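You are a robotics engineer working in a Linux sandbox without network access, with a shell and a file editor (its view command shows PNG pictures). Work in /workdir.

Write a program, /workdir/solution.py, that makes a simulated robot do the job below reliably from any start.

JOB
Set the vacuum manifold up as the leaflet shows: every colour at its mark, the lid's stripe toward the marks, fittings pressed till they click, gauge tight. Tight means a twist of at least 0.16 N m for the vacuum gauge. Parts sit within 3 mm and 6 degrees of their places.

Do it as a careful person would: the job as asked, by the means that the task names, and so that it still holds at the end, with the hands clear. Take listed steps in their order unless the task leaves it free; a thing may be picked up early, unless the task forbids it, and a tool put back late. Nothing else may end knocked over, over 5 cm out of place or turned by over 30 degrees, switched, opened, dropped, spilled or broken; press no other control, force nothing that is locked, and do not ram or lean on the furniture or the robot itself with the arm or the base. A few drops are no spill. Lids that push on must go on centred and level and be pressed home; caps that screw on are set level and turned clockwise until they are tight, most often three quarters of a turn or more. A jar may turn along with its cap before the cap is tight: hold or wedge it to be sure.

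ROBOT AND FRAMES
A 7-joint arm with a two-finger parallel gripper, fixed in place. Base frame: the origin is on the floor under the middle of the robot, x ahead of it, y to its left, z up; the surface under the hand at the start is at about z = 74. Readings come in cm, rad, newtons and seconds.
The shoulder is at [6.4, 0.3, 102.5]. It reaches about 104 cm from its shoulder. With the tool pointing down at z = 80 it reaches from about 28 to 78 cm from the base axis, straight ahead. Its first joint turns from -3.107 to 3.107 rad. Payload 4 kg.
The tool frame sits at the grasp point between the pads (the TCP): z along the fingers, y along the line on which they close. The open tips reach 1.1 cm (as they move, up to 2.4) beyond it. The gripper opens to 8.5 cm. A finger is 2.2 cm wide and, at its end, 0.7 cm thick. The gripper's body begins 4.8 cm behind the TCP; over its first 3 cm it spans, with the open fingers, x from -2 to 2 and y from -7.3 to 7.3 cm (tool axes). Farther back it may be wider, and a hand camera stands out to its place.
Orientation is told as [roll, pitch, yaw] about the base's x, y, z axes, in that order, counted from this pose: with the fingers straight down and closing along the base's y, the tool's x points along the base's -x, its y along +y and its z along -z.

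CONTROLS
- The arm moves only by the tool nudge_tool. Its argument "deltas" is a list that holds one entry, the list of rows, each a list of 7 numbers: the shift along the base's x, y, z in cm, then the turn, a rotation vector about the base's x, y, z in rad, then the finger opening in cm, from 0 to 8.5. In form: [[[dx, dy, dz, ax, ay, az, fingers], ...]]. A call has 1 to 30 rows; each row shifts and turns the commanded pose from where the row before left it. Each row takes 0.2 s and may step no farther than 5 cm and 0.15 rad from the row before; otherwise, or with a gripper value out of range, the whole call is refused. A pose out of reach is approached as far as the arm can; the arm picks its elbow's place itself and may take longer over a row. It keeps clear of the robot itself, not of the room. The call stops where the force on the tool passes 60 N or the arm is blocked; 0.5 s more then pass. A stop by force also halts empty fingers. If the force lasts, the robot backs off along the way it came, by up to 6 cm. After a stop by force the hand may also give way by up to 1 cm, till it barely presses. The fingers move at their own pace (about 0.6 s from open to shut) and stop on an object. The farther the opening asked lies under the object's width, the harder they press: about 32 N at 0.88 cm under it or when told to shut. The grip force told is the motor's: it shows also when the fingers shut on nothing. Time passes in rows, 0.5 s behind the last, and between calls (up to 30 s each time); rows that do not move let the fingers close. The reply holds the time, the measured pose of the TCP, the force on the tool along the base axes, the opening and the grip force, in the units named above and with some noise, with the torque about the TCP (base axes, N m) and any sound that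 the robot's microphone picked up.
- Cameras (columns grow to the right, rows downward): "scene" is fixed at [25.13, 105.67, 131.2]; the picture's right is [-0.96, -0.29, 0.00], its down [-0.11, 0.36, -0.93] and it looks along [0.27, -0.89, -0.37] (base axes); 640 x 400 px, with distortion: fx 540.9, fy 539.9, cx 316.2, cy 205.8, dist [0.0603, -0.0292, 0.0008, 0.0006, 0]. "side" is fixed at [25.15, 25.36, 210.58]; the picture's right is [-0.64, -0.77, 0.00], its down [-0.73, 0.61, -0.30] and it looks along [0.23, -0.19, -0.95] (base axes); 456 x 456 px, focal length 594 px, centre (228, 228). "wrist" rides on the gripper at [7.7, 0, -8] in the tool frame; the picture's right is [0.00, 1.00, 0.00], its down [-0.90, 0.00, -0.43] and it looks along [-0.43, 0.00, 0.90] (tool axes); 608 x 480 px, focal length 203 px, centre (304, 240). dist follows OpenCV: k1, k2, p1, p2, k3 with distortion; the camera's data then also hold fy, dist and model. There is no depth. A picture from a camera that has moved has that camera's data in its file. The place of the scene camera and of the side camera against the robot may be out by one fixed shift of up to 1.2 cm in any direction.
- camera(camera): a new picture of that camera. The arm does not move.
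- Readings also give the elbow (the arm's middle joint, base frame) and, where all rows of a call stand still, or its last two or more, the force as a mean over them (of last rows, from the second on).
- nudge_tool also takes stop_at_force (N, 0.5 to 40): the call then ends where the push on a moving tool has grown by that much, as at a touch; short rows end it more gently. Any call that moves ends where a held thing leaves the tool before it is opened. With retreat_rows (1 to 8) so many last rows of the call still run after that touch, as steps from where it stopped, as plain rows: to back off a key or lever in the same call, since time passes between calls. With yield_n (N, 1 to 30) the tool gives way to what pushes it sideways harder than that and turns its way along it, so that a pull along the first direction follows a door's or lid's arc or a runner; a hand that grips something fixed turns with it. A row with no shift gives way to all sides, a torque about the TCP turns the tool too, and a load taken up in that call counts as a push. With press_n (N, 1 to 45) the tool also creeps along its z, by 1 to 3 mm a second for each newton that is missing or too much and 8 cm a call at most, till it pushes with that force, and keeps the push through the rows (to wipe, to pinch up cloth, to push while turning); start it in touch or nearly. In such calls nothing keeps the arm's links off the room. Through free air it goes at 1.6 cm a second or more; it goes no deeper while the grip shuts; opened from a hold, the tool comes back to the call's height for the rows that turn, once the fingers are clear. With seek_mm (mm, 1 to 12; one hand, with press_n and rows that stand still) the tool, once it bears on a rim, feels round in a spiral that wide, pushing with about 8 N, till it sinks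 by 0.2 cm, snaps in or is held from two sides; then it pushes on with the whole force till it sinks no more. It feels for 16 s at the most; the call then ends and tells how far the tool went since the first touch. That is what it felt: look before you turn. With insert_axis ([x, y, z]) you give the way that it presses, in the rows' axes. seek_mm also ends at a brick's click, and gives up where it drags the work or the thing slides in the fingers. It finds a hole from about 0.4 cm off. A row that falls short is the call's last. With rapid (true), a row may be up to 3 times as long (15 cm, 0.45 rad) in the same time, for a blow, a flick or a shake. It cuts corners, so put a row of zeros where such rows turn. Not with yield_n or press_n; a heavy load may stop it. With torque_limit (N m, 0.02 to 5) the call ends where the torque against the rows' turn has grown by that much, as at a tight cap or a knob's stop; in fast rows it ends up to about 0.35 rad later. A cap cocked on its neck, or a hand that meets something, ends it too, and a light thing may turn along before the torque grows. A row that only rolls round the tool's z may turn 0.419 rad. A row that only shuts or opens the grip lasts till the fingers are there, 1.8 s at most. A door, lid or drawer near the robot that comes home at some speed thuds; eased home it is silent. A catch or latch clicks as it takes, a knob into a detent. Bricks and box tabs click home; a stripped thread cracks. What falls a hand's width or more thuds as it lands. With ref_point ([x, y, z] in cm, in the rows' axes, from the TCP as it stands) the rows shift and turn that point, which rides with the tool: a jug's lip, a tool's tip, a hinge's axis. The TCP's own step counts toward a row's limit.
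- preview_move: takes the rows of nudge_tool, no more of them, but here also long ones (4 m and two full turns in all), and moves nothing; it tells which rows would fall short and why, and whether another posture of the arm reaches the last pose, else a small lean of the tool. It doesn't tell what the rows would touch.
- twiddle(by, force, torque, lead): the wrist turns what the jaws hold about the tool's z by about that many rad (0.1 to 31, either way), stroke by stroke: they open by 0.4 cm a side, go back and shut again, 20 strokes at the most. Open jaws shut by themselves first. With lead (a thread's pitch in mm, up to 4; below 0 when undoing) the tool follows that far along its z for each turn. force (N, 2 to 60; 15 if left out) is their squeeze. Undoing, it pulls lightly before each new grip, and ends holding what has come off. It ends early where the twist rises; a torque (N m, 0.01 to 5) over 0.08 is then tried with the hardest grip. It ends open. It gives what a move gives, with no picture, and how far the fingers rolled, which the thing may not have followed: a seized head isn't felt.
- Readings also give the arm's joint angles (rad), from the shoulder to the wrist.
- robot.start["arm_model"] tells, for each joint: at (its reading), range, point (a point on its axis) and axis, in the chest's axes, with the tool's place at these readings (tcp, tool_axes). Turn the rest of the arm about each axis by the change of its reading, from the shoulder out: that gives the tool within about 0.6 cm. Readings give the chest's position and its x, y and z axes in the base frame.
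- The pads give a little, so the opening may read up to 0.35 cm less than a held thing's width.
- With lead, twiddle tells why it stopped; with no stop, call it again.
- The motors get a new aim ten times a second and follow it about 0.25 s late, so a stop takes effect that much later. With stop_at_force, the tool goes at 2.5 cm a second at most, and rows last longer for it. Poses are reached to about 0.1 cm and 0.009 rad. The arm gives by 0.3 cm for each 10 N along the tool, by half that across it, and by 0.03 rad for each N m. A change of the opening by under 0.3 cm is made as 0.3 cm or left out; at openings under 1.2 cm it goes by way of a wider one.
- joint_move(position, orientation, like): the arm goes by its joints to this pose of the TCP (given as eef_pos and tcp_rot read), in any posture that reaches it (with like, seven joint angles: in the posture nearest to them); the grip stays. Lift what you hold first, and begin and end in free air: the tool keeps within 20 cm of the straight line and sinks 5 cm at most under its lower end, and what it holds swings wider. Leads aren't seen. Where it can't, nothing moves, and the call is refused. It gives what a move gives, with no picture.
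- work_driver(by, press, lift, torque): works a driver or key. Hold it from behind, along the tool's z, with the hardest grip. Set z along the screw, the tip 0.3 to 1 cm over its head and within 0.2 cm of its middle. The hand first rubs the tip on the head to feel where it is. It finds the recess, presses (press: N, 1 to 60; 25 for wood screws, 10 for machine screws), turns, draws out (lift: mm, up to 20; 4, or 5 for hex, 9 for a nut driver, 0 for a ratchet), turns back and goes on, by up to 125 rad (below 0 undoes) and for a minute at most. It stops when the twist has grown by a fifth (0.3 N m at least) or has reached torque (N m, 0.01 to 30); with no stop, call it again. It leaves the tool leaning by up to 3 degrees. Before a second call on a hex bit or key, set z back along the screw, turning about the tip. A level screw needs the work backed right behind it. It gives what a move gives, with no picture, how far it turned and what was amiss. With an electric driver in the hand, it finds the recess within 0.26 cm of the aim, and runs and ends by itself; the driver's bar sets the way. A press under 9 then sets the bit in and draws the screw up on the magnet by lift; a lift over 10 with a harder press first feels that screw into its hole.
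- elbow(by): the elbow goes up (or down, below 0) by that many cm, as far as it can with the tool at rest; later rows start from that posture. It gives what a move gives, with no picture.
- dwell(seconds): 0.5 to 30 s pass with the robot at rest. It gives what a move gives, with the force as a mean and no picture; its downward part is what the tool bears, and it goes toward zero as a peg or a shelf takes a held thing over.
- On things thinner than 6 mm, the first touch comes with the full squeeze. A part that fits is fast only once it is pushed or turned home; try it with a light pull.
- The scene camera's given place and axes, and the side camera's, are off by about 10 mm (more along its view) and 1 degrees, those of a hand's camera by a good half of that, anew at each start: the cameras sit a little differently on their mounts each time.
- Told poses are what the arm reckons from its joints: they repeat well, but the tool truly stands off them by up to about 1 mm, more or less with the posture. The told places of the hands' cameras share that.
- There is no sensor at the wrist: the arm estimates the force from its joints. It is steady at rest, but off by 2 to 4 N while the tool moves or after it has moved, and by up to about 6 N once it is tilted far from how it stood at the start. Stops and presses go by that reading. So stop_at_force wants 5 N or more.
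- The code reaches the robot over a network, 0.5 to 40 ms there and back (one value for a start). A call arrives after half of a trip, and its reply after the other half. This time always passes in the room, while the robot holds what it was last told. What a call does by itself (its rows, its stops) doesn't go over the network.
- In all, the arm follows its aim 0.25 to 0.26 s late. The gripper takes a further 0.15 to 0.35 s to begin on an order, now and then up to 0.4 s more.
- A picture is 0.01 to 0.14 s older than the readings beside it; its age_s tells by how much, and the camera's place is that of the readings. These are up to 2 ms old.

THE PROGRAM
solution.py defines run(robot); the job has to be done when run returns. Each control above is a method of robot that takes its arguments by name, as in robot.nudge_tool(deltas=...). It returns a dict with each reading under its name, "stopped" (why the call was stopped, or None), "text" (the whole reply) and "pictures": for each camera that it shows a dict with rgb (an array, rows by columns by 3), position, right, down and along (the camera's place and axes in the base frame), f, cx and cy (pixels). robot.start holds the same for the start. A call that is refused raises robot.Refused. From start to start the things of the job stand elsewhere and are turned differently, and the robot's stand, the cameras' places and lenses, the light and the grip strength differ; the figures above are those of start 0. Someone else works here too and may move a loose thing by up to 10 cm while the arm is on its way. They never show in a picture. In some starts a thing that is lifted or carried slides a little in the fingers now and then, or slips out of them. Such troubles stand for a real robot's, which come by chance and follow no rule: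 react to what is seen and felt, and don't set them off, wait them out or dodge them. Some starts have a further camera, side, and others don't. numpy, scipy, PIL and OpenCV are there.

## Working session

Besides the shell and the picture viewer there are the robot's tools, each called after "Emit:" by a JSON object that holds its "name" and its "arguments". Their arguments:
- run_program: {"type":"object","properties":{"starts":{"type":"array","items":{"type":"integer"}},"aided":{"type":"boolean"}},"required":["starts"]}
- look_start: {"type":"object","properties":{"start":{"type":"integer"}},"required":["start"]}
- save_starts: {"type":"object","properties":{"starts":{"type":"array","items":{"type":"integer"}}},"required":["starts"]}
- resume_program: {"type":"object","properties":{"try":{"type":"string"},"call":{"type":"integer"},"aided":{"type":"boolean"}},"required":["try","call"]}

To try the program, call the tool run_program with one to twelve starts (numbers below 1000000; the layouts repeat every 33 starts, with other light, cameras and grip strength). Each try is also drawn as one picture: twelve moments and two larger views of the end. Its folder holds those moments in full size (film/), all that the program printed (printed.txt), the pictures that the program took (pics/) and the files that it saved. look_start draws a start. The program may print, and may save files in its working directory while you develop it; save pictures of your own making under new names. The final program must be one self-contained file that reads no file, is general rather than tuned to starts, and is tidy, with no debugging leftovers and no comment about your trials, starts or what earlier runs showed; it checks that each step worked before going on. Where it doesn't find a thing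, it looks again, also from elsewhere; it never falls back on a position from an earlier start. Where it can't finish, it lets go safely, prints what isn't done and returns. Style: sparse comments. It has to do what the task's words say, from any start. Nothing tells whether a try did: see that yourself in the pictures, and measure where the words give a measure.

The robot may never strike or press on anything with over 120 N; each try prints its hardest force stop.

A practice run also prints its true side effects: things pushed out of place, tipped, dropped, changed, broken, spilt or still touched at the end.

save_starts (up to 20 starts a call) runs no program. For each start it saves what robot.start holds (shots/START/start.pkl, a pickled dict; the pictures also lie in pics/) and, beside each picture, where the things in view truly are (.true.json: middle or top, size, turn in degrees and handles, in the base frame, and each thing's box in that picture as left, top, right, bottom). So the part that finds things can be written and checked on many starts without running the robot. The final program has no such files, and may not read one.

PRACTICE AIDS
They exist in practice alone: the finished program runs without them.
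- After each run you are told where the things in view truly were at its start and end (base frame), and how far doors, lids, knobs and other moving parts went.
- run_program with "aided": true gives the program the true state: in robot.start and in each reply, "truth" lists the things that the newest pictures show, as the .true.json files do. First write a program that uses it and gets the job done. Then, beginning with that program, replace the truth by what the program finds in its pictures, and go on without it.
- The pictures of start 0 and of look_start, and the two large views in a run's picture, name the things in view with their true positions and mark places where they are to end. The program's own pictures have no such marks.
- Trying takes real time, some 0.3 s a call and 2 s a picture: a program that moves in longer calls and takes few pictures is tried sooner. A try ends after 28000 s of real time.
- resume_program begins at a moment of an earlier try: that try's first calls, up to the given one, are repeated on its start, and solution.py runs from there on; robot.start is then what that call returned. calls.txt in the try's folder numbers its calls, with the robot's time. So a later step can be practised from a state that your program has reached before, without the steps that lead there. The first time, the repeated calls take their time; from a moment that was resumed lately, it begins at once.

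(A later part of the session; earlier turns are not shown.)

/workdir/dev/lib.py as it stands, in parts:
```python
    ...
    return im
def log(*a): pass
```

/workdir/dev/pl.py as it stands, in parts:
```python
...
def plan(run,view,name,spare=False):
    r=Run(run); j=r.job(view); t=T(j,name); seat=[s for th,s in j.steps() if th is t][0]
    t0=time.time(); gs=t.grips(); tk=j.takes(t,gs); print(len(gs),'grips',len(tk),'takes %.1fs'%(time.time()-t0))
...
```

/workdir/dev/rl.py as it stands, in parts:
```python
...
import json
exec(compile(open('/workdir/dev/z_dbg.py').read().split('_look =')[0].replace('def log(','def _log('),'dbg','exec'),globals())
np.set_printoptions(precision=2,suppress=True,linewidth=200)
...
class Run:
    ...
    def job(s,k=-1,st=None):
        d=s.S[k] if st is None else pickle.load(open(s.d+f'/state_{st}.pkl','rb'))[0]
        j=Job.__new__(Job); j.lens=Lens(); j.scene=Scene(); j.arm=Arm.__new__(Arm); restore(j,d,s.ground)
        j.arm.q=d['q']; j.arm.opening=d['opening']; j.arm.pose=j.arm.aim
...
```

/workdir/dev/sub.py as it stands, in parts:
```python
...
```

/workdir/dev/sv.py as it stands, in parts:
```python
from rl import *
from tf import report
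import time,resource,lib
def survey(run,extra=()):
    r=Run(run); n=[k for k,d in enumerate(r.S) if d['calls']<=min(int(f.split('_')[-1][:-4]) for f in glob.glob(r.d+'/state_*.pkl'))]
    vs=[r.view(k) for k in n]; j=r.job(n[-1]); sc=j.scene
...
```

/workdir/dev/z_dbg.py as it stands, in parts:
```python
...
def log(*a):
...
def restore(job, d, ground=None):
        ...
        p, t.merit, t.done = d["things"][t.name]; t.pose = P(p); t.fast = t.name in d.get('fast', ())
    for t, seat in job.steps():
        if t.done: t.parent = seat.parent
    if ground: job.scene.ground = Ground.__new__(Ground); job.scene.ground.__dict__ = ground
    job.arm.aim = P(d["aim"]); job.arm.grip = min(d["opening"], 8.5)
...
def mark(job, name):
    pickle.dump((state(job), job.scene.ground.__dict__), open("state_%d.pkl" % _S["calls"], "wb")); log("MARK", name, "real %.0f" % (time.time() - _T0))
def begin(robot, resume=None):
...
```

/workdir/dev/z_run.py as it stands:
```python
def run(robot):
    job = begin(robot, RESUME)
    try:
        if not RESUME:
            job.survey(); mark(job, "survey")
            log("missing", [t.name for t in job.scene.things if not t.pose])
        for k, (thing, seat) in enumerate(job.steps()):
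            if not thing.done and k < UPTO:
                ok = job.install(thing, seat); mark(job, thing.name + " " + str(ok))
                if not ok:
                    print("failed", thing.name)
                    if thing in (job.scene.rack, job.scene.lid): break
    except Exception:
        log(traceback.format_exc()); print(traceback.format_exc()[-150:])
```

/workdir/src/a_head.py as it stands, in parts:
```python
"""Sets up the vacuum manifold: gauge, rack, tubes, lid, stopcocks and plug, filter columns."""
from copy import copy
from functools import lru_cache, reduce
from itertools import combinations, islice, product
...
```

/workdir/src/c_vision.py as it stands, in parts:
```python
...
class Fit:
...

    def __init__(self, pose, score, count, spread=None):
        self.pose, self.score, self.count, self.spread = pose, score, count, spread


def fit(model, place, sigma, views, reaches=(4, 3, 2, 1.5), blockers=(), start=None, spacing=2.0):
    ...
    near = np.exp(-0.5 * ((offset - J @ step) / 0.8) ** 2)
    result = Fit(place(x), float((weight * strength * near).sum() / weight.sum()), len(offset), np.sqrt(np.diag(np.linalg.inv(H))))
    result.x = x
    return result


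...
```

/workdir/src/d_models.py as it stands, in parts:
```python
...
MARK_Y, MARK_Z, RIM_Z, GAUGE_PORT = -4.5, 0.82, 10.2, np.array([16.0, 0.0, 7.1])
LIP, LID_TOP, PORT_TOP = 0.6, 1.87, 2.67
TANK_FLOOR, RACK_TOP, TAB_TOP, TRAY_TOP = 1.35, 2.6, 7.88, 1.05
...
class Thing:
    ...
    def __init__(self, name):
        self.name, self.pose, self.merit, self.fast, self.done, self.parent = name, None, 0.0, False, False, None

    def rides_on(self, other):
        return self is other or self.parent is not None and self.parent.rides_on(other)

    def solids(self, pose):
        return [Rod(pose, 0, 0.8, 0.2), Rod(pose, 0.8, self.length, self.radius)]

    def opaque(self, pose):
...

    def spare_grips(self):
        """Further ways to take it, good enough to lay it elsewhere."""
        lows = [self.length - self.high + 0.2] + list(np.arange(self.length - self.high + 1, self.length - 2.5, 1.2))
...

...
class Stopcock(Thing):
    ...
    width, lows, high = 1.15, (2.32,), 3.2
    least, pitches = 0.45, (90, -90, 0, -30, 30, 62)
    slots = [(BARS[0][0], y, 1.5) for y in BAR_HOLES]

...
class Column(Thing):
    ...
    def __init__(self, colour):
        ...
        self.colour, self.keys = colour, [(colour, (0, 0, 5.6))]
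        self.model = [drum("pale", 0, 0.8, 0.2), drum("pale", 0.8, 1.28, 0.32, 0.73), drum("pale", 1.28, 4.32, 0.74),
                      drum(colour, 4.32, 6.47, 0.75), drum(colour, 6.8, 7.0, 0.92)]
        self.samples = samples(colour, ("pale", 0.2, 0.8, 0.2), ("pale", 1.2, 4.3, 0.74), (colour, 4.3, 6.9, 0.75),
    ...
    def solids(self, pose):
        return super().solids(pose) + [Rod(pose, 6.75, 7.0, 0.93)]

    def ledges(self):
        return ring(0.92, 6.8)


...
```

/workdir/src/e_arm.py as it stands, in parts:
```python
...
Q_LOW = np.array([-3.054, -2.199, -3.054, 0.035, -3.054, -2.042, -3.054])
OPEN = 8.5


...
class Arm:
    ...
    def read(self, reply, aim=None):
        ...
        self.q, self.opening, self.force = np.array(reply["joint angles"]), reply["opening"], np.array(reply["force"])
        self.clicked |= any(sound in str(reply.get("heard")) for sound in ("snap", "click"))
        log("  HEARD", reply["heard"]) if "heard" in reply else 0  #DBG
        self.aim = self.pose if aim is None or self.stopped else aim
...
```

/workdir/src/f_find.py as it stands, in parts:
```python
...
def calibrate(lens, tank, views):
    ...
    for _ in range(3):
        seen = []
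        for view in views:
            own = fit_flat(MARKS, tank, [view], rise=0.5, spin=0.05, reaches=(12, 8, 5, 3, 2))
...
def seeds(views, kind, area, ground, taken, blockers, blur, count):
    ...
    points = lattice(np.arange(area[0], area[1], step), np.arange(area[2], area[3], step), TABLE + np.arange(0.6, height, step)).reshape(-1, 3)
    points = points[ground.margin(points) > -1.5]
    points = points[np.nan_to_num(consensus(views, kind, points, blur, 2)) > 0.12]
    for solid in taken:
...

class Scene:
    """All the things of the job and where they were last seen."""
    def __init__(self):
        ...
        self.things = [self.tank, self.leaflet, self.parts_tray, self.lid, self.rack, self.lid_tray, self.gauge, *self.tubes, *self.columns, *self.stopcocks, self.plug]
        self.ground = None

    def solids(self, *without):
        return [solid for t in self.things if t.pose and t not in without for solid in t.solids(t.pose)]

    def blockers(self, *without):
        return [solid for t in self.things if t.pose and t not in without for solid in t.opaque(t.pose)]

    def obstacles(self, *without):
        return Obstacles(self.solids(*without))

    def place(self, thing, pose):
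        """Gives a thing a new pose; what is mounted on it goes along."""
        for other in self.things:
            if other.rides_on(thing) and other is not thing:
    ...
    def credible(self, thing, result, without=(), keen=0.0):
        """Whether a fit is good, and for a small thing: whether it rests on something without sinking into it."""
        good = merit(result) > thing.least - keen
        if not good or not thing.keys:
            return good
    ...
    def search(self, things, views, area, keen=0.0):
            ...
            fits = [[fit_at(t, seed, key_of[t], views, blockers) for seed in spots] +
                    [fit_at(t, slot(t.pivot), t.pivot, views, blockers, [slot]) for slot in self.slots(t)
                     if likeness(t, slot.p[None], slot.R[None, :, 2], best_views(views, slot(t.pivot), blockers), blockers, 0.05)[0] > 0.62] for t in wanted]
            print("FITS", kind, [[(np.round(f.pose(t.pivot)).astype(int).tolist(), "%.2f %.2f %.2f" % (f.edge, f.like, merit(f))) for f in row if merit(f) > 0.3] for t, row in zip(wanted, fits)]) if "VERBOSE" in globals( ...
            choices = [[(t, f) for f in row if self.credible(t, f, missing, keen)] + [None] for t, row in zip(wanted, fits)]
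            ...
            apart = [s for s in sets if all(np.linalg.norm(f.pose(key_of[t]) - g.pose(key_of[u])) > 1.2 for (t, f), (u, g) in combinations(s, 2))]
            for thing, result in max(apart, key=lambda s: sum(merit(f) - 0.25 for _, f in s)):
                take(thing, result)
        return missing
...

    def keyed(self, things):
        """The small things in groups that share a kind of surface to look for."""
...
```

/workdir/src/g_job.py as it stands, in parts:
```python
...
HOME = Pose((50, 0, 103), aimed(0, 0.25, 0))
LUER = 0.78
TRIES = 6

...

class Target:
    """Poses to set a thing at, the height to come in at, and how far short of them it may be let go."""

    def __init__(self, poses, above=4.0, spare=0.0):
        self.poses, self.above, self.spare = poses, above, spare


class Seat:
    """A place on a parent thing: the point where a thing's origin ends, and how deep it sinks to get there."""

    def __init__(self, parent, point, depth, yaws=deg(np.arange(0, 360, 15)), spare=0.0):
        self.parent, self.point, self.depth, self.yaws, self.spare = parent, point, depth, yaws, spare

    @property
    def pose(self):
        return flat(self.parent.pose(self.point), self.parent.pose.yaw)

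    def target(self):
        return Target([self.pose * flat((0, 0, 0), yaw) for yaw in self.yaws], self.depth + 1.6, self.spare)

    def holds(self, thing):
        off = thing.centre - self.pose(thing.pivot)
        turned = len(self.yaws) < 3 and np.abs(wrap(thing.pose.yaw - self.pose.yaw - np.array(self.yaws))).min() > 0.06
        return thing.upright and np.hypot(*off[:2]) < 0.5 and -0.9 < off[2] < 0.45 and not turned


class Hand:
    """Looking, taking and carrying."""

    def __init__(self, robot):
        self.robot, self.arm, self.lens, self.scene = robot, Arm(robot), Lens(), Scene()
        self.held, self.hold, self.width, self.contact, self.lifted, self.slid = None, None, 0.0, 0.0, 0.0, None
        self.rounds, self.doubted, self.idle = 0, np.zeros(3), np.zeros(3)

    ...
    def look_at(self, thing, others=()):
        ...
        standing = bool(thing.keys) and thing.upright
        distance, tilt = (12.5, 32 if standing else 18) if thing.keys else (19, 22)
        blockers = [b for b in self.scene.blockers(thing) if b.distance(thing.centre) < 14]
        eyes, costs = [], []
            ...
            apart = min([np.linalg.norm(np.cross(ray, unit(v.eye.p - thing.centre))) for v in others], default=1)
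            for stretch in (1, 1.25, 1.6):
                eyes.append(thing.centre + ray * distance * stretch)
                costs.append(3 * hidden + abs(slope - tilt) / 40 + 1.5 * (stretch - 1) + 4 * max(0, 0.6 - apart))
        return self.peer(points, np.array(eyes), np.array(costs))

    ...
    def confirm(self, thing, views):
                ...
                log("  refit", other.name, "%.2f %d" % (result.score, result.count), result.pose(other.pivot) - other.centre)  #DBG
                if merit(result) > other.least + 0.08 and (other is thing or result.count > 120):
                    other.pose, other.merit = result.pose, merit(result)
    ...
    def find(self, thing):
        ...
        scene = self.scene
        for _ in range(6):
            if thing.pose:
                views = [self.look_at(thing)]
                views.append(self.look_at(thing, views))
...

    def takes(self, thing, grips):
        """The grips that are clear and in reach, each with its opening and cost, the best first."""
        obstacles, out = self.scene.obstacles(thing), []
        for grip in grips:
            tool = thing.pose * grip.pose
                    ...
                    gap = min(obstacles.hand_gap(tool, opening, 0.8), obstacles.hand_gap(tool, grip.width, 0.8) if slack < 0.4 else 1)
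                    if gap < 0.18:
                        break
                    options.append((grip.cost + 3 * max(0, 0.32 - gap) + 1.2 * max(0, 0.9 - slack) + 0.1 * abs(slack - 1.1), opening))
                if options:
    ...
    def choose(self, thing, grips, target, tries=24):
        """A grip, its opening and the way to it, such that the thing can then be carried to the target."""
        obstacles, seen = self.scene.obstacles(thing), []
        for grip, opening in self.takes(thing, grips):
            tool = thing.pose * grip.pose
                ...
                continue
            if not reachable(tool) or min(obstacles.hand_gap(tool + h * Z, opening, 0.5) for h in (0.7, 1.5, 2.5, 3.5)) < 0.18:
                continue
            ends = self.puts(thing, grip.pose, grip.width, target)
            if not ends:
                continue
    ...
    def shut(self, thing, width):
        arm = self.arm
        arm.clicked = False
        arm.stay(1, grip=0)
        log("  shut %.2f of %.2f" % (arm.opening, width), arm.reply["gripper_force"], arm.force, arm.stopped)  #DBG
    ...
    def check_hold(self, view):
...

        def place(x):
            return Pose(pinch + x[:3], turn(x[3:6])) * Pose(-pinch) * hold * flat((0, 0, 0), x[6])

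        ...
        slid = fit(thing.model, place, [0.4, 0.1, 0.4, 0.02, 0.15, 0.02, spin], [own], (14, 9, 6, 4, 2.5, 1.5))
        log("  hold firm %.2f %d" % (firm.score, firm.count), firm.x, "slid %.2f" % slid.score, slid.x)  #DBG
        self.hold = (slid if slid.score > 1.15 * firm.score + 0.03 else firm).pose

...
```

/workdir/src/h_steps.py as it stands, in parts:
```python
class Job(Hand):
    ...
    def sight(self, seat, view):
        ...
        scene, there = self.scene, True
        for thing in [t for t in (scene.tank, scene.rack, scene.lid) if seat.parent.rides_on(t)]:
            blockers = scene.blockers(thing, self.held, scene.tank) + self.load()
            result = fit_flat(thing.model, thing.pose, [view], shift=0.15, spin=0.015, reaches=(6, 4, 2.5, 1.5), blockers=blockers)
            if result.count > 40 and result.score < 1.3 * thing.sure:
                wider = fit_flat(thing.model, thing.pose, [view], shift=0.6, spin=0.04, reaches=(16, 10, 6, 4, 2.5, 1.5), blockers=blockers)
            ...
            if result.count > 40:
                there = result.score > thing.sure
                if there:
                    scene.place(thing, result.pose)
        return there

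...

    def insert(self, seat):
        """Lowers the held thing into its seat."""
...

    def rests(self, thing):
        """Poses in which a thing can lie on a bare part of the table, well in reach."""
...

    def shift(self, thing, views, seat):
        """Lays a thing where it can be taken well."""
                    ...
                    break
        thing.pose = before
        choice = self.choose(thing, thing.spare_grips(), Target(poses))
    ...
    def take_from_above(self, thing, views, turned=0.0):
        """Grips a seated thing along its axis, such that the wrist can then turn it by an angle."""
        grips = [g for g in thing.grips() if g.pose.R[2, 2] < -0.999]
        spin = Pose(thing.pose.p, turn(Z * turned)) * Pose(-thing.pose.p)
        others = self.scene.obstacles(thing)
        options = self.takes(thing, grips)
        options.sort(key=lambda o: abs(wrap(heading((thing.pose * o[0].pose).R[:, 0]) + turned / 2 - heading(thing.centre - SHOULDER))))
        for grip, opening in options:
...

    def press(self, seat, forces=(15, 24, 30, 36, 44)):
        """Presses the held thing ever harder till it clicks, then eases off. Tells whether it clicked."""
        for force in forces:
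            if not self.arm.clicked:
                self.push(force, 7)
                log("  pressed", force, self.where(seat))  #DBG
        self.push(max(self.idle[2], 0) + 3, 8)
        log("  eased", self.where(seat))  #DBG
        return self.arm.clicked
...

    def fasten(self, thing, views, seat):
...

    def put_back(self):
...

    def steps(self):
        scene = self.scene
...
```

View /workdir/v/a.png

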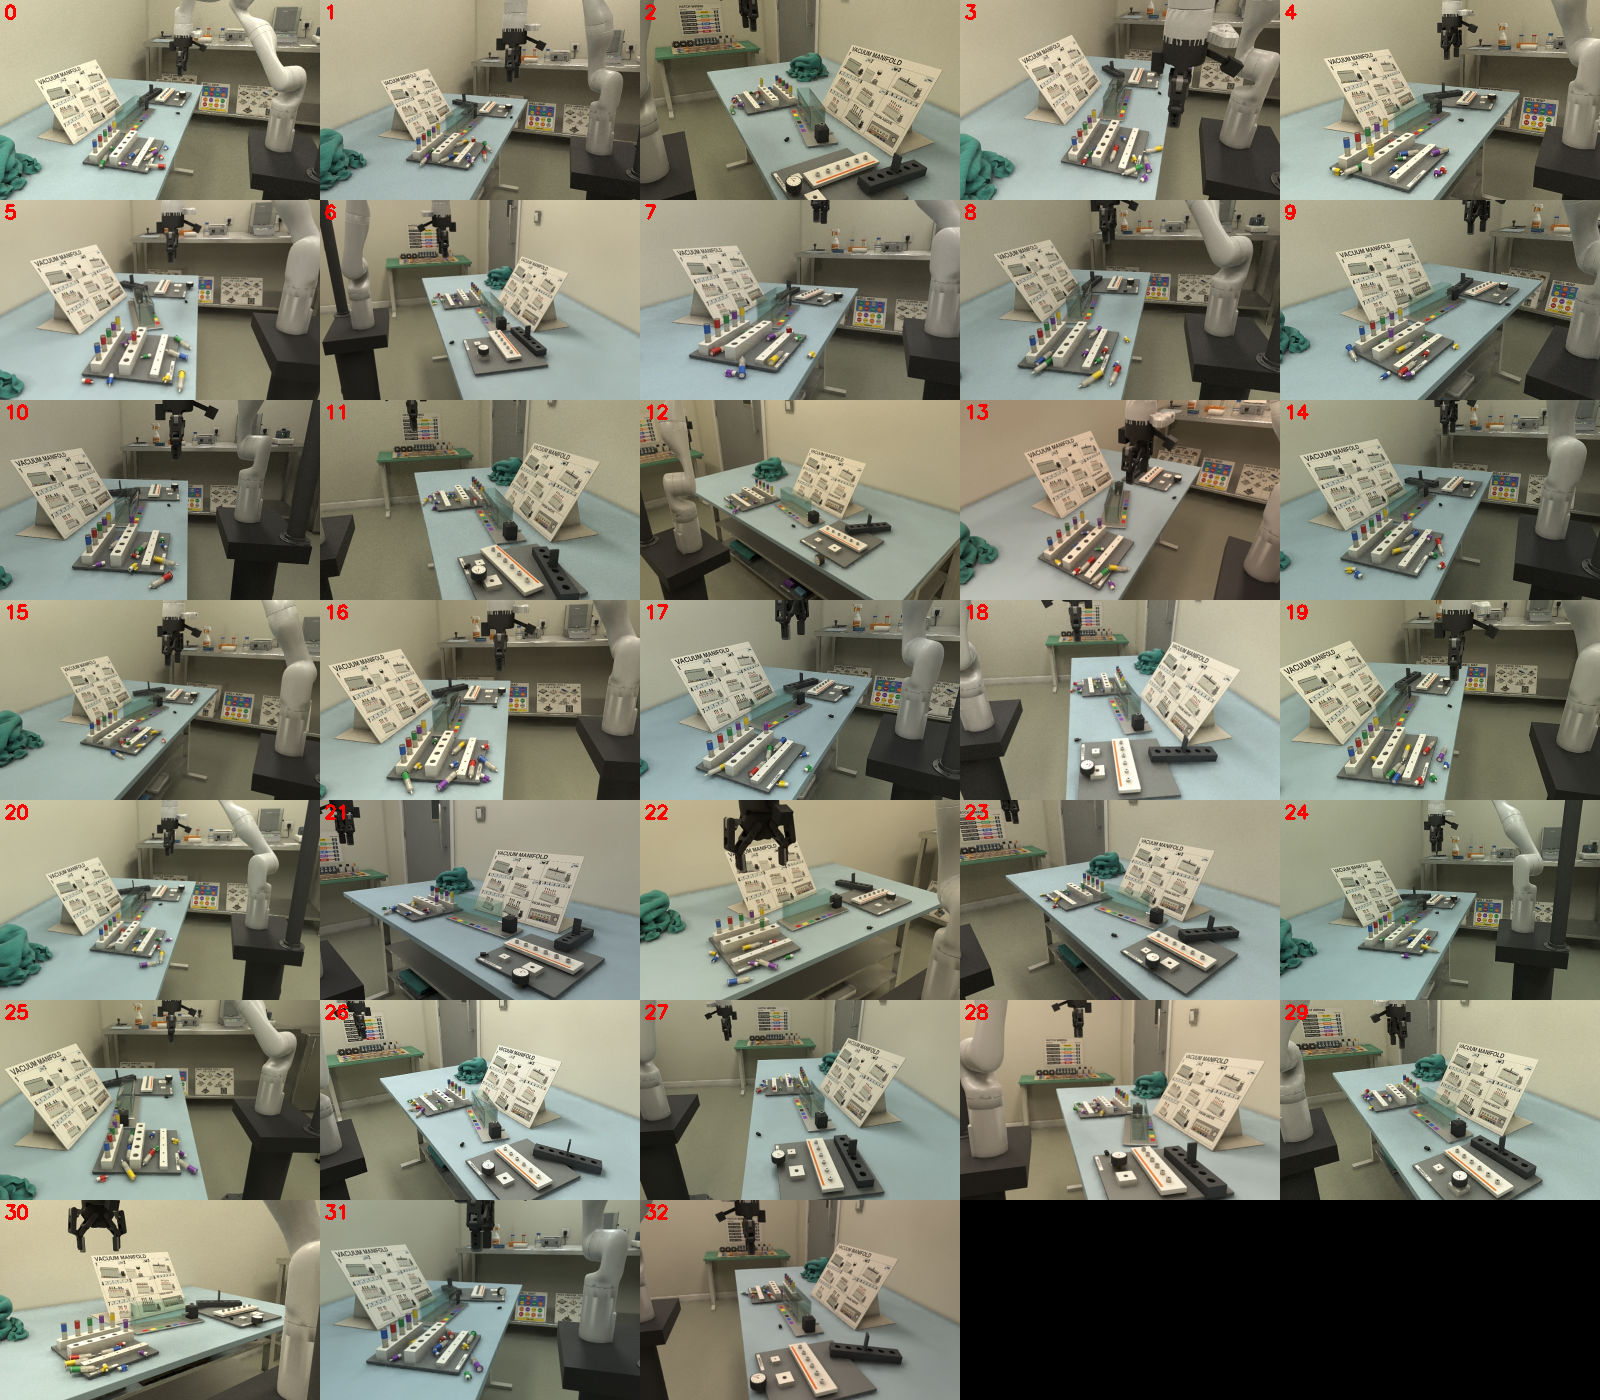

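```bash
cd /workdir/dev; python3 - <<'E'
from sub import *
# ---- models
sub(D,"LIP, LID_TOP, PORT_TOP = 0.6, 1.87, 2.67","LIP, LID_TOP, PORT_TOP, LUER = 0.6, 1.87, 2.67, 0.78")
sub(D,"""        self.name, self.pose, self.merit, self.fast, self.done, self.parent = name, None, 0.0, False, False, None

    def rides_on(self, other):
        return self is other or self.parent is not None and self.parent.rides_on(other)
""","""        self.name, self.pose, self.merit, self.seat, self.fast, self.done = name, None, 0.0, None, False, False

    def rides_on(self, other):
        return self is other or self.done and self.seat.parent.rides_on(other)
""")
sub(D,"""    def spare_grips(self):
        \"\"\"Further ways to take it, good enough to lay it elsewhere.\"\"\"""","""    def top_grips(self):
        return [grip for grip in self.grips() if grip.pose.R[2, 2] < -0.999]

    def spare_grips(self):
        \"\"\"Further ways to take it, good enough to lay it elsewhere.\"\"\"""")
sub(D,"""        self.model = [drum("pale", 0, 0.8, 0.2), drum("pale", 0.8, 1.28, 0.32, 0.73), drum("pale", 1.28, 4.32, 0.74),
                      drum(colour, 4.32, 6.47, 0.75), drum(colour, 6.8, 7.0, 0.92)]""","""        tip = Shape(np.r_[ring(0.09, 0.02), ring(0.18, 0.18), ring(0.19, 0.8)], "pale")
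        self.model = [tip, drum("pale", 0.8, 1.24, 0.32, 0.73), drum("pale", 1.24, 4.3, 0.74), drum(colour, 4.3, 6.5, 0.755), drum(colour, 6.78, 7.0, 0.95)]""")
sub(D,"""[Rod(pose, 6.75, 7.0, 0.93)]

    def ledges(self):
        return ring(0.92, 6.8)
""","""[Rod(pose, 6.75, 7.0, 0.95)]

    def ledges(self):
        return ring(0.95, 6.8)

    def top_grips(self):
        return [Grip(5.4 * Z, -Z, level(a), 1.9, 1.5, 0.0) for a in deg(np.arange(0, 360, 15))]

    def grips(self):
        return self.top_grips() if self.upright else super().grips()
""")
# ---- seats move before the scene
between_(G,"class Target:","class Hand:","")
sub(G,"LUER = 0.78\n","")
sub(F,"class Scene:",'''class Target:
    """Poses to set a thing at, the height to come in at, and how far short of them it may be let go."""

    def __init__(self, poses, above=4.0, spare=0.0):
        self.poses, self.above, self.spare = poses, above, spare


class Seat:
    """A place on a parent thing: the point where a thing's origin ends, and how deep it sinks to get there."""

    def __init__(self, parent, point, depth, yaws=deg(np.arange(0, 360, 15)), spare=0.0):
        self.parent, self.point, self.depth, self.yaws, self.spare = parent, point, depth, yaws, spare

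    @property
    def ready(self):
        return self.parent.done or not self.parent.seat

    @property
    def pose(self):
        return flat(self.parent.pose(self.point), self.parent.pose.yaw)

    def target(self):
        return Target([self.pose * flat((0, 0, 0), yaw) for yaw in self.yaws], self.depth + 1.6, self.spare)

    def holds(self, thing, pose):
        if not self.ready:
            return False
        off = pose(thing.pivot) - self.pose(thing.pivot)
        turned = len(self.yaws) < 3 and np.abs(wrap(pose.yaw - self.pose.yaw - np.array(self.yaws))).min() > 0.06
        return pose.R[2, 2] > 0.93 and np.hypot(*off[:2]) < 0.5 and -0.9 < off[2] < 0.45 and not turned


class Scene:''')
sub(F,"""        self.ground = None

""","""        self.ground = None
        x = dict(zip(ORDER, PLACES))
        self.gauge.seat = Seat(self.tank, GAUGE_PORT - 0.5 * Z, 0.5)
        self.rack.seat = Seat(self.tank, (0, 0, TANK_FLOOR), RIM_Z - TANK_FLOOR, (0, PI))
        self.lid.seat = Seat(self.tank, (0, 0, RIM_Z - LIP), LIP, (0,))
        for tube in self.tubes:
            tube.seat = Seat(self.rack, (x[tube.colour], 0, 0.35), RACK_TOP - 0.35, spare=1.6)
        for fitting in self.stopcocks + [self.plug]:
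            fitting.seat = Seat(self.lid, (x[fitting.colour], 0, PORT_TOP - LUER), LUER)
        for column, stopcock in zip(self.columns, self.stopcocks):
            column.seat = Seat(stopcock, (0, 0, stopcock.length - LUER), LUER)
        self.steps = [[self.gauge], [self.rack], self.tubes, [self.lid], self.stopcocks + [self.plug], self.columns]

""")
sub(F,"    points = points[ground.margin(points) > -1.5]\n","    points = points[(ground.margin(points) > -1.5) & (np.hypot(points[:, 0], points[:, 1]) < REACH)]\n")
sub(E,"OPEN = 8.5\n","OPEN, REACH = 8.5, 88.0\n")
sub(F,"        good = merit(result) > thing.least - keen\n","        good = merit(result) > thing.least - max(keen, 0.12 * bool(thing.keys and thing.seat.holds(thing, result.pose)))\n")
sub(F,"""                    [fit_at(t, slot(t.pivot), t.pivot, views, blockers, [slot]) for slot in self.slots(t)
                     if likeness(t, slot.p[None], slot.R[None, :, 2], best_views(views, slot(t.pivot), blockers), blockers, 0.05)[0] > 0.62] for t in wanted]
""","""                    [fit_at(t, pose(t.pivot), t.pivot, views, blockers, [pose]) for pose in self.expected(t)
                     if likeness(t, pose.p[None], pose.R[None, :, 2], best_views(views, pose(t.pivot), blockers), blockers, 0.05)[0] > 0.63] for t in wanted]
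""")
sub(F,"""            for thing, result in max(apart, key=lambda s: sum(merit(f) - 0.25 for _, f in s)):
""","""            for thing, result in max(apart, key=lambda s: sum(merit(f) - 0.25 + 0.08 * t.stays(f.pose) for t, f in s)):
""")
sub(F,"""    def keyed(self, things):""","""    def expected(self, thing):
        return self.slots(thing) + [pose for pose in (thing.pose, thing.seat.ready and thing.seat.pose) if pose]

    def keyed(self, things):""")
sub(D,"""    def solids(self, pose):
        return [Rod(pose, 0, 0.8, 0.2), Rod(pose, 0.8, self.length, self.radius)]
""","""    def stays(self, pose):
        return bool(self.pose) and np.linalg.norm(pose(self.pivot) - self.centre) < 1

    def solids(self, pose):
        return [Rod(pose, 0, 0.8, 0.2), Rod(pose, 0.8, self.length, self.radius)]
""")
# ---- arm
sub(E,"""        self.clicked |= any(sound in str(reply.get("heard")) for sound in ("snap", "click"))
""","""        for sound in re.findall("snap|click|pop", str(reply.get("heard"))):
            self.clicked = sound != "pop"
""")
sub(A,"from copy import copy\n","import re\nfrom collections import Counter\nfrom copy import copy\n")
sub(G,"        arm.clicked = False\n        arm.stay(1, grip=0)","        arm.clicked = thing.fast\n        arm.stay(1, grip=0)")
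# ---- closer looks
sub(G,"""        distance, tilt = (12.5, 32 if standing else 18) if thing.keys else (19, 22)
""","""        winged = thing in self.scene.stopcocks and thing.seat.holds(thing, thing.pose)
        distance, tilt = (9.5, 22) if winged else (12.5, 32 if standing else 18) if thing.keys else (19, 22)
""")
sub(G,"""            for stretch in (1, 1.25, 1.6):
                eyes.append(thing.centre + ray * distance * stretch)
                costs.append(3 * hidden + abs(slope - tilt) / 40 + 1.5 * (stretch - 1) + 4 * max(0, 0.6 - apart))
""","""            behind = winged * (1 - np.cos(deg(azimuth) - thing.pose.yaw))
            for stretch in (1, 1.25, 1.6):
                eyes.append(thing.centre + ray * distance * stretch)
                costs.append(3 * hidden + abs(slope - tilt) / 40 + 1.5 * (stretch - 1) + 4 * max(0, 0.6 - apart) + behind)
""")
sub(G,"""                if merit(result) > other.least + 0.08 and (other is thing or result.count > 120):""","""                seated = other is thing and thing.keys and thing.seat.holds(thing, result.pose)
                if merit(result) > other.least + (-0.05 if seated else 0.08) and (other is thing or result.count > 120):""")
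sub(G,"        for _ in range(6):\n            if thing.pose:\n                views = [self.look_at","        for _ in range(4):\n            if thing.pose:\n                views = [self.look_at")
# ---- in-hand fit
between_(G,"        def place(x):\n            return Pose(pinch + x[:3]","        log(\"  hold firm","""        sight = unit((pinch - self.lens.mount.p) * (1, 0, 1))
        axes = np.c_[np.cross(Y, sight), Y, sight]

        def place(x):
            return Pose(pinch + axes @ x[:3], turn(x[3:6])) * Pose(-pinch) * hold * flat((0, 0, 0), x[6])

        spin = thing.spin if thing.keys else 1e-4
        rock = 0.04 if thing in self.scene.columns and hold.R[2, 2] < -0.98 else 0.012
        firm = fit(thing.model, place, [0.08, 0.1, 0.04, rock, rock, 0.01, spin], [own], (5, 3, 2, 1.5))
        slid = fit(thing.model, place, [0.4, 0.1, 0.25, rock + 0.01, 0.12, 0.02, spin], [own], (14, 9, 6, 4, 2.5, 1.5))
""")
sub(G,"        self.hold = (slid if slid.score > 1.15 * firm.score + 0.03 else firm).pose","        self.hold = (slid if slid.score > 1.15 * firm.score + 0.03 + 0.2 * abs(slid.x[2] * bool(thing.keys)) else firm).pose") 
E
grep -n "slid.x\|result.x" ../src/*.py
```

```text
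../src/c_vision.py:256:    result.x = x
../src/f_find.py:51:        lens.mount, tank = solve(result.x)
../src/g_job.py:348:        log("  hold firm %.2f %d" % (firm.score, firm.count), firm.x, "slid %.2f" % slid.score, slid.x)  #DBG
../src/g_job.py:349:        self.hold = (slid if slid.score > 1.15 * firm.score + 0.03 + 0.2 * abs(slid.x[2] * bool(thing.keys)) else firm).pose
../src/h_steps.py:15:            log("  sight", thing.name, "%.2f %d" % (result.score, result.count), result.x[[0, 1, 5]] * (1, 1, 57.3) if result.count else 0)  #DBG
```

```bash
cd /workdir/dev; python3 - <<'E'
from sub import *
sub(C,"""    def __init__(self, pose, score, count, spread=None):
        self.pose, self.score, self.count, self.spread = pose, score, count, spread
""","""    def __init__(self, pose, score, count, x=np.zeros(7)):
        self.pose, self.score, self.count, self.x = pose, score, count, x
""")
sub(C,"""    result = Fit(place(x), float((weight * strength * near).sum() / weight.sum()), len(offset), np.sqrt(np.diag(np.linalg.inv(H))))
    result.x = x
    return result
""","""    return Fit(place(x), float((weight * strength * near).sum() / weight.sum()), len(offset), x)
""")
sub(G,'''    def takes(self, thing, grips):
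        """The grips that are clear and in reach, each with its opening and cost, the best first."""
        obstacles, out = self.scene.obstacles(thing), []
''','''    def takes(self, thing, grips, without=()):
        """The grips that are clear and in reach, each with its opening, the best first."""
        obstacles, out = self.scene.obstacles(thing, *without), []
''')
sub(G,"""                    if gap < 0.18:
                        break
""","""                    if gap < 0.18 or min(obstacles.hand_gap(tool + h * Z, opening, 0.2) for h in (0.7, 1.5, 2.5, 3.5)) < 0.18:
                        break
""")
sub(G,"""        obstacles, seen = self.scene.obstacles(thing), []
        for grip, opening in self.takes(thing, grips):""","""        seen = []
        for grip, opening in self.takes(thing, grips):""")
sub(G,"""            if not reachable(tool) or min(obstacles.hand_gap(tool + h * Z, opening, 0.5) for h in (0.7, 1.5, 2.5, 3.5)) < 0.18:
                continue
            ends = self.puts(thing, grip.pose, grip.width, target)
""","""            ends = reachable(tool) and self.puts(thing, grip.pose, grip.width, target)
""")
sub(H,"for thing in [t for t in (scene.tank, scene.rack, scene.lid) if seat.parent.rides_on(t)]:","for thing in [t for t in (scene.parts_tray, scene.tank, scene.rack, scene.lid, *scene.stopcocks) if seat.parent.rides_on(t)]:")
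sub(H,"""            if result.count > 40 and result.score < 1.3 * thing.sure:""","""            if result.count > 40 and result.score < 1.3 * thing.sure and not thing.keys:""")
sub(H,"""                there = result.score > thing.sure
                if there:
                    scene.place(thing, result.pose)
""","""                there = result.score > thing.sure or bool(thing.keys) and there
                if result.score > thing.sure:
                    scene.place(thing, result.pose)
""")
sub(D,"    least, pitches = 0.45, (90, -90, 0, -30, 30, 62)","    least, sure, pitches = 0.45, 0.35, (90, -90, 0, -30, 30, 62)")
between_(H,"    def insert(self, seat):","    def rests(self, thing):",'''    def probe(self, seat):
        """Taps round the expected place of a narrow hole till the held thing's tip drops in. Tells whether it has."""
        arm, over, rim = self.arm, self.arm.pose + (self.arm.pose * self.hold).twist_to(seat.pose)[:3] * (1, 1, 0), 0.0
        spots = lattice(*[np.arange(-0.36, 0.37, 0.04)] * 2, [0]).reshape(-1, 3)
        chance = np.exp(-(spots ** 2).sum(1) / 0.05) * (np.linalg.norm(spots, axis=1) < 0.38)
        caught = np.linalg.norm(spots[:, None] - spots, axis=2) < 0.11
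        for tap in range(14):
            if tap:
                goal = over + spots[(caught @ chance).argmax()]
                self.move(arm.aim + 0.4 * Z, arm.exact(goal), step=0.4)
                self.move(arm.exact(goal))
            arm.move(arm.aim + -(self.offset(seat)[1] + 0.1) * Z, step=0.12, stop_at_force=5)
            log("  tap", self.where(seat), bool(arm.stopped))  #DBG
            if self.offset(seat)[1] < max(rim, LUER) - 0.42:
                return True
            rim = self.offset(seat)[1] if tap == 0 else min(rim, self.offset(seat)[1])
            touch = ((arm.pose * self.hold).p - seat.pose.p) * (1, 1, 0)
            chance *= 1 - 0.9 * np.exp(-(np.linalg.norm(spots - touch, axis=1) / 0.11) ** 4)
        return False

    def lower(self, seat, attempt):
        """Lowers the held thing into a wide opening, and feels for it if it bears on the rim. Tells whether it is in."""
        arm, deep = self.arm, seat.depth > 2
        arm.move(arm.aim + -(0.45 + min(seat.depth + 0.05, 1.6)) * Z, step=0.2 if deep else 0.15, stop_at_force=6)
        log("  lowered", self.where(seat), bool(arm.stopped))  #DBG
        if self.offset(seat)[1] > seat.depth - 0.35 or deep and arm.stopped:
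            self.push(6, seek_mm=(2 if self.held.keys else 3) + 0.5 * attempt)
            log("  sought", self.where(seat))  #DBG
        aside, height = self.offset(seat)
        if height > max(seat.depth - 0.35, 0.2) or aside > (0.9 if seat.parent is self.scene.parts_tray else 0.45):
            return False
        if deep and height > 0.3:
            arm.move(arm.aim + -(height - 0.4) * Z, step=0.4, stop_at_force=8)
            arm.move(arm.aim + -(self.offset(seat)[1] + 0.3) * Z, step=0.15, stop_at_force=6)
            log("  down", self.where(seat), bool(arm.stopped))  #DBG
        return self.offset(seat)[1] < max(0.6, seat.spare + 0.1)

    def insert(self, seat):
        arm, narrow = self.arm, seat.depth == LUER
        for attempt in range(2 if narrow else 4):
            self.hover(seat, 0.45)
            self.idle = arm.force
            log("  over", self.where(seat))  #DBG
            if self.probe(seat) if narrow else self.lower(seat, attempt):
                return
            self.move(arm.aim + (seat.depth + 0.8 - self.offset(seat)[1]) * Z, step=0.4)
        raise Setback("it does not go in")

    def bring(self, thing, views, seat):
        """Sets a thing into a seat, if there is a grip for that. A plug or column held from above is pressed home at once."""
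        scene = self.scene
        choice = self.choose(thing, thing.grips(), seat.target())
        if not choice:
            return False
        self.take(thing, views, *choice)
        self.lift()
        if thing is scene.lid:
            self.check_tank()
        self.carry(seat.target())
        self.insert(seat)
        if thing is scene.lid:
            self.press(seat, (12,))
        elif seat.depth == LUER and thing not in scene.stopcocks and self.hold.R[2, 2] < -0.95:
            thing.fast = self.press(seat)
        self.let_go()
        return True

    def holes(self, thing, shunned=None):
        """Free holes of the tray in which a column can stand, the roomiest first."""
        tray = self.scene.parts_tray
        loose = self.scene.obstacles(thing, tray)
        seats = [Seat(tray, (x, y, 1.4), top - 1.4, spare=1.3) for x, _, top in BARS[1:] for y in BAR_HOLES if tray.pose]
        loose.floor, space = -99, {seat: 0.0 for seat in seats}
        for seat in seats:
            space[seat] = loose.gap(seat.pose(np.outer(np.arange(seat.depth, 8), Z)), 5)
            if shunned:
                space[seat] *= min(1, np.linalg.norm(seat.pose.p - shunned.centre) / 16) ** 2
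        return sorted((s for s in seats if space[s] > 1.6), key=lambda s: 0.02 * np.linalg.norm(s.pose.p[:2]) - space[s])[:3]

    def goals(self, thing):
        """Where a thing goes next: a lying column is first stood up in the tray, to be taken from above."""
        return self.holes(thing) if thing in self.scene.columns and not thing.upright else [thing.seat]

''')
between_(H,"    def shift(self, thing, views, seat):","        thing.pose = before",'''    def shift(self, thing, views):
        """Lays a thing where it can be taken well, if there is a grip for that."""
        before, poses = thing.pose, []
        for pose in self.rests(thing) if self.takes(thing, thing.spare_grips()) else ():
            thing.pose = pose
            goals = [seat.target() for seat in self.goals(thing)[:1] if seat.ready]
            for grip, _ in self.takes(thing, sorted(thing.grips(), key=lambda g: g.cost)[:24])[:4]:
                if reachable(pose * grip.pose) and all(self.puts(thing, grip.pose, grip.width, goal) for goal in goals):
                    poses.append(pose)
                    break
''')
sub(H,"        grips = [g for g in thing.grips() if g.pose.R[2, 2] < -0.999]\n","")
sub(H,"        options = self.takes(thing, grips)\n","        options = self.takes(thing, thing.top_grips())\n")
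between_(H,"    def press(self, seat","        self.push(max(self.idle",'''    def press(self, seat, forces=(15, 24, 30, 36, 44)):
        """Presses the held thing ever harder till it clicks, then eases off. Tells whether it clicked."""
        start = self.offset(seat)[1]
        for force in forces:
            if not self.arm.clicked and self.offset(seat)[1] > start - 0.9:
                self.push(force, 7)
                log("  pressed", force, self.where(seat))  #DBG
''')
between_(H,"    def fasten(self","    def put_back(self):",'''    def fasten(self, thing, views):
        """Takes a seated thing from above, and screws it tight or turns it right and presses it home."""
        stopcock = thing in self.scene.stopcocks
        self.take_from_above(thing, views, self.wing_error(thing.pose) * stopcock)
        if stopcock:
            self.turn_wing()
        fast = self.tighten() if thing is self.scene.gauge else self.press(thing.seat)
        self.let_go()
        thing.fast = fast and (thing is self.scene.gauge or self.arm.clicked)

    def advance(self, thing):
        """Looks at a thing and does what it needs next."""
        scene, seat = self.scene, thing.seat
        views = self.find(thing)
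        log("  at", thing.pose.p, thing.pose.R[:, 2], "yaw %.1f" % np.degrees(thing.pose.yaw), "merit %.2f" % thing.merit, "seat", seat.pose.p)  #DBG
        if not seat.holds(thing, thing.pose):
            thing.fast = False
            if not (any(self.bring(thing, views, goal) for goal in self.goals(thing)) or self.shift(thing, views) or self.make_room(thing)):
                raise Setback("no grip")
        elif thing.keys and thing not in scene.tubes and not thing.fast or thing in scene.stopcocks and abs(self.wing_error(thing.pose)) > 0.07:
            self.fasten(thing, views)
        else:
            if thing is scene.rack and np.cos(thing.pose.yaw - scene.tank.pose.yaw) < 0:
                thing.pose = thing.pose * flat((0, 0, 0), PI)
            if thing in scene.stopcocks:
                thing.pose = flat(seat.pose.p - 0.05 * Z, thing.pose.yaw)
            thing.done = True

    def hindrances(self, thing):
        """The fewest loose things that stand in the way of taking a thing."""
        loose = [t for t in self.scene.things if t.keys and t.pose and not t.done and t is not thing]
        alone = {t: Obstacles(t.solids(t.pose), -99) for t in loose if np.linalg.norm(t.centre - thing.centre) < 18}
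        options = []
        for grip, _ in self.takes(thing, thing.spare_grips(), loose):
            tools = [thing.pose * grip.pose + h * Z for h in (0, 1.5, 3.5)]
            if reachable(tools[0]):
                options.append([t for t in alone if min(alone[t].hand_gap(tool, min(grip.width + 0.4, OPEN), 0.3) for tool in tools) < 0.25])
        options.sort(key=len)
        return list(dict.fromkeys(t for option in options for t in option))

    def make_room(self, thing):
        """Moves one loose thing out of the way of another."""
        queue = self.hindrances(thing)
        log("  hindered by", [t.name for t in queue])  #DBG
        for other in queue:
            standing = other in self.scene.columns and other.upright
            if standing or self.takes(other, other.spare_grips()):
                views = self.find(other)
                if any(self.bring(other, views, hole) for hole in self.holes(other, thing)) if standing else self.shift(other, views):
                    return True
            queue += [t for t in self.hindrances(other) if t not in queue and t is not thing]
        return False

    def easiest(self, things):
        known = sorted((t for t in things if t.pose), key=lambda t: (not t.seat.holds(t, t.pose), not t.upright))
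        tests = (lambda t: t.upright or self.takes(t, t.grips()), lambda t: self.takes(t, t.spare_grips()))
        return next((t for test in tests for t in known if test(t)), (known + things)[0])

    def work(self, things):
        """Installs the things of one step, the easiest first. Tells whether all are in."""
        trouble = Counter()
        while True:
            todo = [t for t in things if not t.done and t.seat.ready and trouble[t] < TRIES]
            if not todo:
                return all(t.done for t in things)
            least = min(trouble[t] for t in todo)
            thing = self.easiest([t for t in todo if trouble[t] < least + 1])
            trouble[thing] += 0.2
            try:
                log(thing.name, "trouble %.1f" % trouble[thing])  #DBG
                self.advance(thing)
                mark(self, thing.name + " True") if thing.done else 0  #DBG
            except Setback as setback:
                log("  SETBACK", setback)  #DBG
                trouble[thing] += 2 if not thing.pose else 1
                self.recover()

''')
between_(H,"\n    def steps(self):","","")
sub('dev/z_dbg.py',"""    for t, seat in job.steps():
        if t.done: t.parent = seat.parent
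""","")
open('/workdir/dev/z_run.py','w').write('''def run(robot):
    job = begin(robot, RESUME)
    try:
        if not RESUME:
            job.survey(); mark(job, "survey")
            log("missing", [t.name for t in job.scene.things if not t.pose])
        for k, things in enumerate(job.scene.steps):
            if str(k + 1) in str(UPTO) and not job.work(things):
                for t in things:
                    if not t.done: mark(job, t.name + " False"); print("failed", t.name)
    except Exception:
        log(traceback.format_exc()); print(traceback.format_exc()[-150:])
''')
sub('dev/z_dbg.py','''    pickle.dump((state(job)''','''    if not job.lens.offsets: return
    pickle.dump((state(job)''')
sub('dev/pl.py',"seat=[s for th,s in j.steps() if th is t][0]","seat=j.goals(t)[0]")
sub('dev/lib.py',"def log(*a): pass","def log(*a): pass\ndef mark(*a): pass")
sub('dev/rl.py',"j.lens=Lens(); j.scene","j.lens=Lens(); j.held=j.hold=None; j.scene")
E
cat > cl.py <<'E'
"""offline clearing simulation: which small parts can be taken, in which order"""
from rl import *
from tf import short
import time,lib
def clear(j,label,draw_to=None):
    sc=j.scene; t0=time.time()
    for st in sc.steps[:4]:
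        for t in st: t.pose=t.seat.pose; t.done=True
    q=postures(HOME,np.zeros(1))[0]; j.arm.q=q[np.abs(q[:,4]).argmin()]; j.arm.aim=j.arm.pose=HOME; j.arm.opening=OPEN
    line=[]; todo=[t for t in sc.stopcocks+[sc.plug]+sc.columns if t.pose]
    for t in sc.stopcocks:
        if not t.pose: t.pose=t.seat.pose; t.done=True; line.append('?'+short(t))
    while todo:
        for kind in ('d','s'):
            for t in todo:
                if t in sc.columns and not t.seat.ready and t.upright: ok=j.takes(t,t.grips()) if kind=='d' else None
                elif kind=='d': ok=any(j.choose(t,t.grips(),g.target()) for g in j.goals(t)[:1])
                else: ok=j.takes(t,t.spare_grips()) and j.choose(t,t.spare_grips(),Target(j.rests(t)))
                if ok: break
            if ok: break
        if not ok: break
        line.append(short(t)+('' if kind=='d' else '(s)')); todo.remove(t)
        if t.seat.ready: t.pose=t.seat.pose; t.done=True
        else: t.pose=None
    print(label,'%.0fs'%(time.time()-t0),' '.join(line),'| STUCK' if todo else '',[(short(t),sc.parts_tray.pose.inv()(t.centre).round(1).tolist(),(t.pose.R[:,2]@sc.parts_tray.pose.R).round(2).tolist()) for t in todo] or '',flush=True)
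    return todo
def get(name):
    f=f'/workdir/v/sc_{name}.pkl'
    j=Run('027_start7').job(0)
    if not os.path.exists(f):
        if name.startswith('010'):
            from tf import scene; V,sc=scene(int(name.split('start')[1]),True)
        else:
            from sv import survey; sc=survey(name)[1].scene
        pickle.dump(({t.name:t.pose and (t.pose.p,t.pose.R) for t in sc.things},sc.ground.__dict__),open(f,'wb'))
    d,g=pickle.load(open(f,'rb')); j.scene=Scene(); j.scene.ground=Ground.__new__(Ground); j.scene.ground.__dict__=g
    for t in j.scene.things: t.pose=d[t.name] and Pose(*d[t.name])
    return j
if __name__=='__main__':
    for a in sys.argv[1:]: clear(get(a),a)
E
(python3 cl.py 010_start{0,2,12,15,22,25} > /tmp/c1 2>&1 &); python3 cl.py 010_start{28,31} 026_start{4,5,7,9} > /tmp/c2 2>&1; sleep 20; cat /tmp/c1 /tmp/c2
```

```text
0 22s 
010_start0 30s redSto yelSto plu redCol purCol bluSto(s) greCol(s) bluCol(s) | STUCK [('greSto', [12.2, 1.4, 1.7], [0.86, -0.51, -0.01]), ('purSto', [4.6, 9.7, 1.7], [0.97, 0.25, -0.01]), ('yelCol', [10.9, -8.1, 1.9], [0.08, -1.0, 0.04])]
2 23s redTub 1.00 e0.35! | yelTub 1.00 e0.35! | greTub 0.85 e0.34! | bluTub 0.50 e0.37! | purTub 1.00 e0.34! | redCol 0.78 e0.31! | greCol 0.55 e0.39! | yelSto 0.69 e0.33! | plu NONE
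010_start2 12s yelSto bluSto purSto yelCol greCol purCol redSto(s) greSto(s) redCol(s) | STUCK [('bluCol', [11.6, 7.7, 1.8], [0.39, 0.92, 0.01])]
12 24s gau NONE
010_start12 22s bluSto plu redCol greCol purCol redSto(s) yelCol(s) | STUCK [('yelSto', [3.4, -0.2, 1.8], [-0.92, -0.4, -0.01]), ('greSto', [11.6, -7.0, 1.7], [0.51, 0.86, -0.01]), ('purSto', [4.7, -7.5, 1.8], [0.99, 0.16, -0.01]), ('bluCol', [2.9, 3.9, 1.9], [-0.03, -1.0, 0.01])]
15 14s lid 0.60 e0.36! | greCol 0.43 e0.46! | greSto NONE
010_start15 14s ?greSto redSto yelSto purSto plu redCol yelCol bluCol bluSto(s) purCol(s) | STUCK [('greCol', [11.4, 6.4, 2.7], [-0.2, -0.93, 0.31])]
22 23s lid NONE | greCol NONE | greSto 0.56 e0.33!
010_start22 21s yelSto bluCol purCol purSto redSto(s) greSto(s) plu(s) yelCol(s) | STUCK [('bluSto', [6.3, 13.7, 0.5], [0.73, -0.69, -0.02]), ('redCol', [10.9, 0.5, 1.8], [0.21, 0.98, 0.02])]
25 22s redSto NONE
010_start25 20s ?redSto yelSto bluSto purSto plu redCol purCol greCol(s) | STUCK [('greSto', [2.5, 1.2, 1.5], [0.54, 0.84, -0.01]), ('yelCol', [9.5, 12.2, 1.5], [-0.56, 0.75, -0.35]), ('bluCol', [10.6, 3.1, 1.9], [0.06, -1.0, -0.01])]
28 29s greTub 0.45 | bluTub 0.44
010_start28 18s greSto plu yelCol greCol purSto bluCol purCol bluSto(s) redCol(s) | STUCK [('redSto', [12.7, 7.4, 1.7], [-0.73, -0.68, -0.0]), ('yelSto', [11.6, 11.0, 1.7], [-0.58, -0.81, -0.06])]
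31 19s 
010_start31 26s greSto plu redCol purCol purSto(s) bluCol redSto(s) yelCol(s) | STUCK [('yelSto', [-3.2, -0.8, 1.8], [0.64, -0.77, 0.03]), ('bluSto', [3.5, 4.8, 1.7], [-0.78, 0.62, 0.03]), ('greCol', [-3.0, -7.4, 1.8], [0.0, -1.0, 0.02])]
026_start4 27s greCol NONE | purCol NONE | greSto 0.67 e0.36! 310 MB
026_start4 21s redSto yelCol bluSto(s) purSto(s) plu(s) redCol(s) bluCol(s) greSto | STUCK [('yelSto', [16.2, 12.1, 1.1], [1.0, -0.01, 0.01])]
026_start5 20s lid 0.70 e0.60! | greCol 0.35 e1.48! | plu 0.52 e0.58! 310 MB
026_start5 16s yelSto greSto bluSto plu redCol greCol bluCol yelCol(s) | STUCK [('redSto', [17.0, 13.7, 0.4], [0.99, -0.12, 0.1]), ('purSto', [12.3, -3.3, 1.8], [-0.78, 0.62, -0.02]), ('purCol', [11.0, -7.2, 1.8], [0.06, 1.0, -0.02])]
026_start7 25s purCol 0.44 310 MB
026_start7 20s redSto yelSto greSto bluCol purSto plu(s) yelCol(s) | STUCK [('bluSto', [11.7, -0.3, 1.7], [-0.72, -0.69, -0.01]), ('redCol', [12.9, 8.3, 2.0], [0.29, 0.96, 0.06]), ('greCol', [12.4, -5.2, 1.9], [-0.13, 0.99, 0.01]), ('purCol', [3.3, -5.6, 1.8], [0.32, 0.95, 0.05])]
026_start9 29s redCol 0.61 e0.47! | purCol NONE 326 MB
026_start9 17s yelSto bluSto purSto plu redCol redSto(s) greSto(s) yelCol(s) greCol(s) bluCol(s)  
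```

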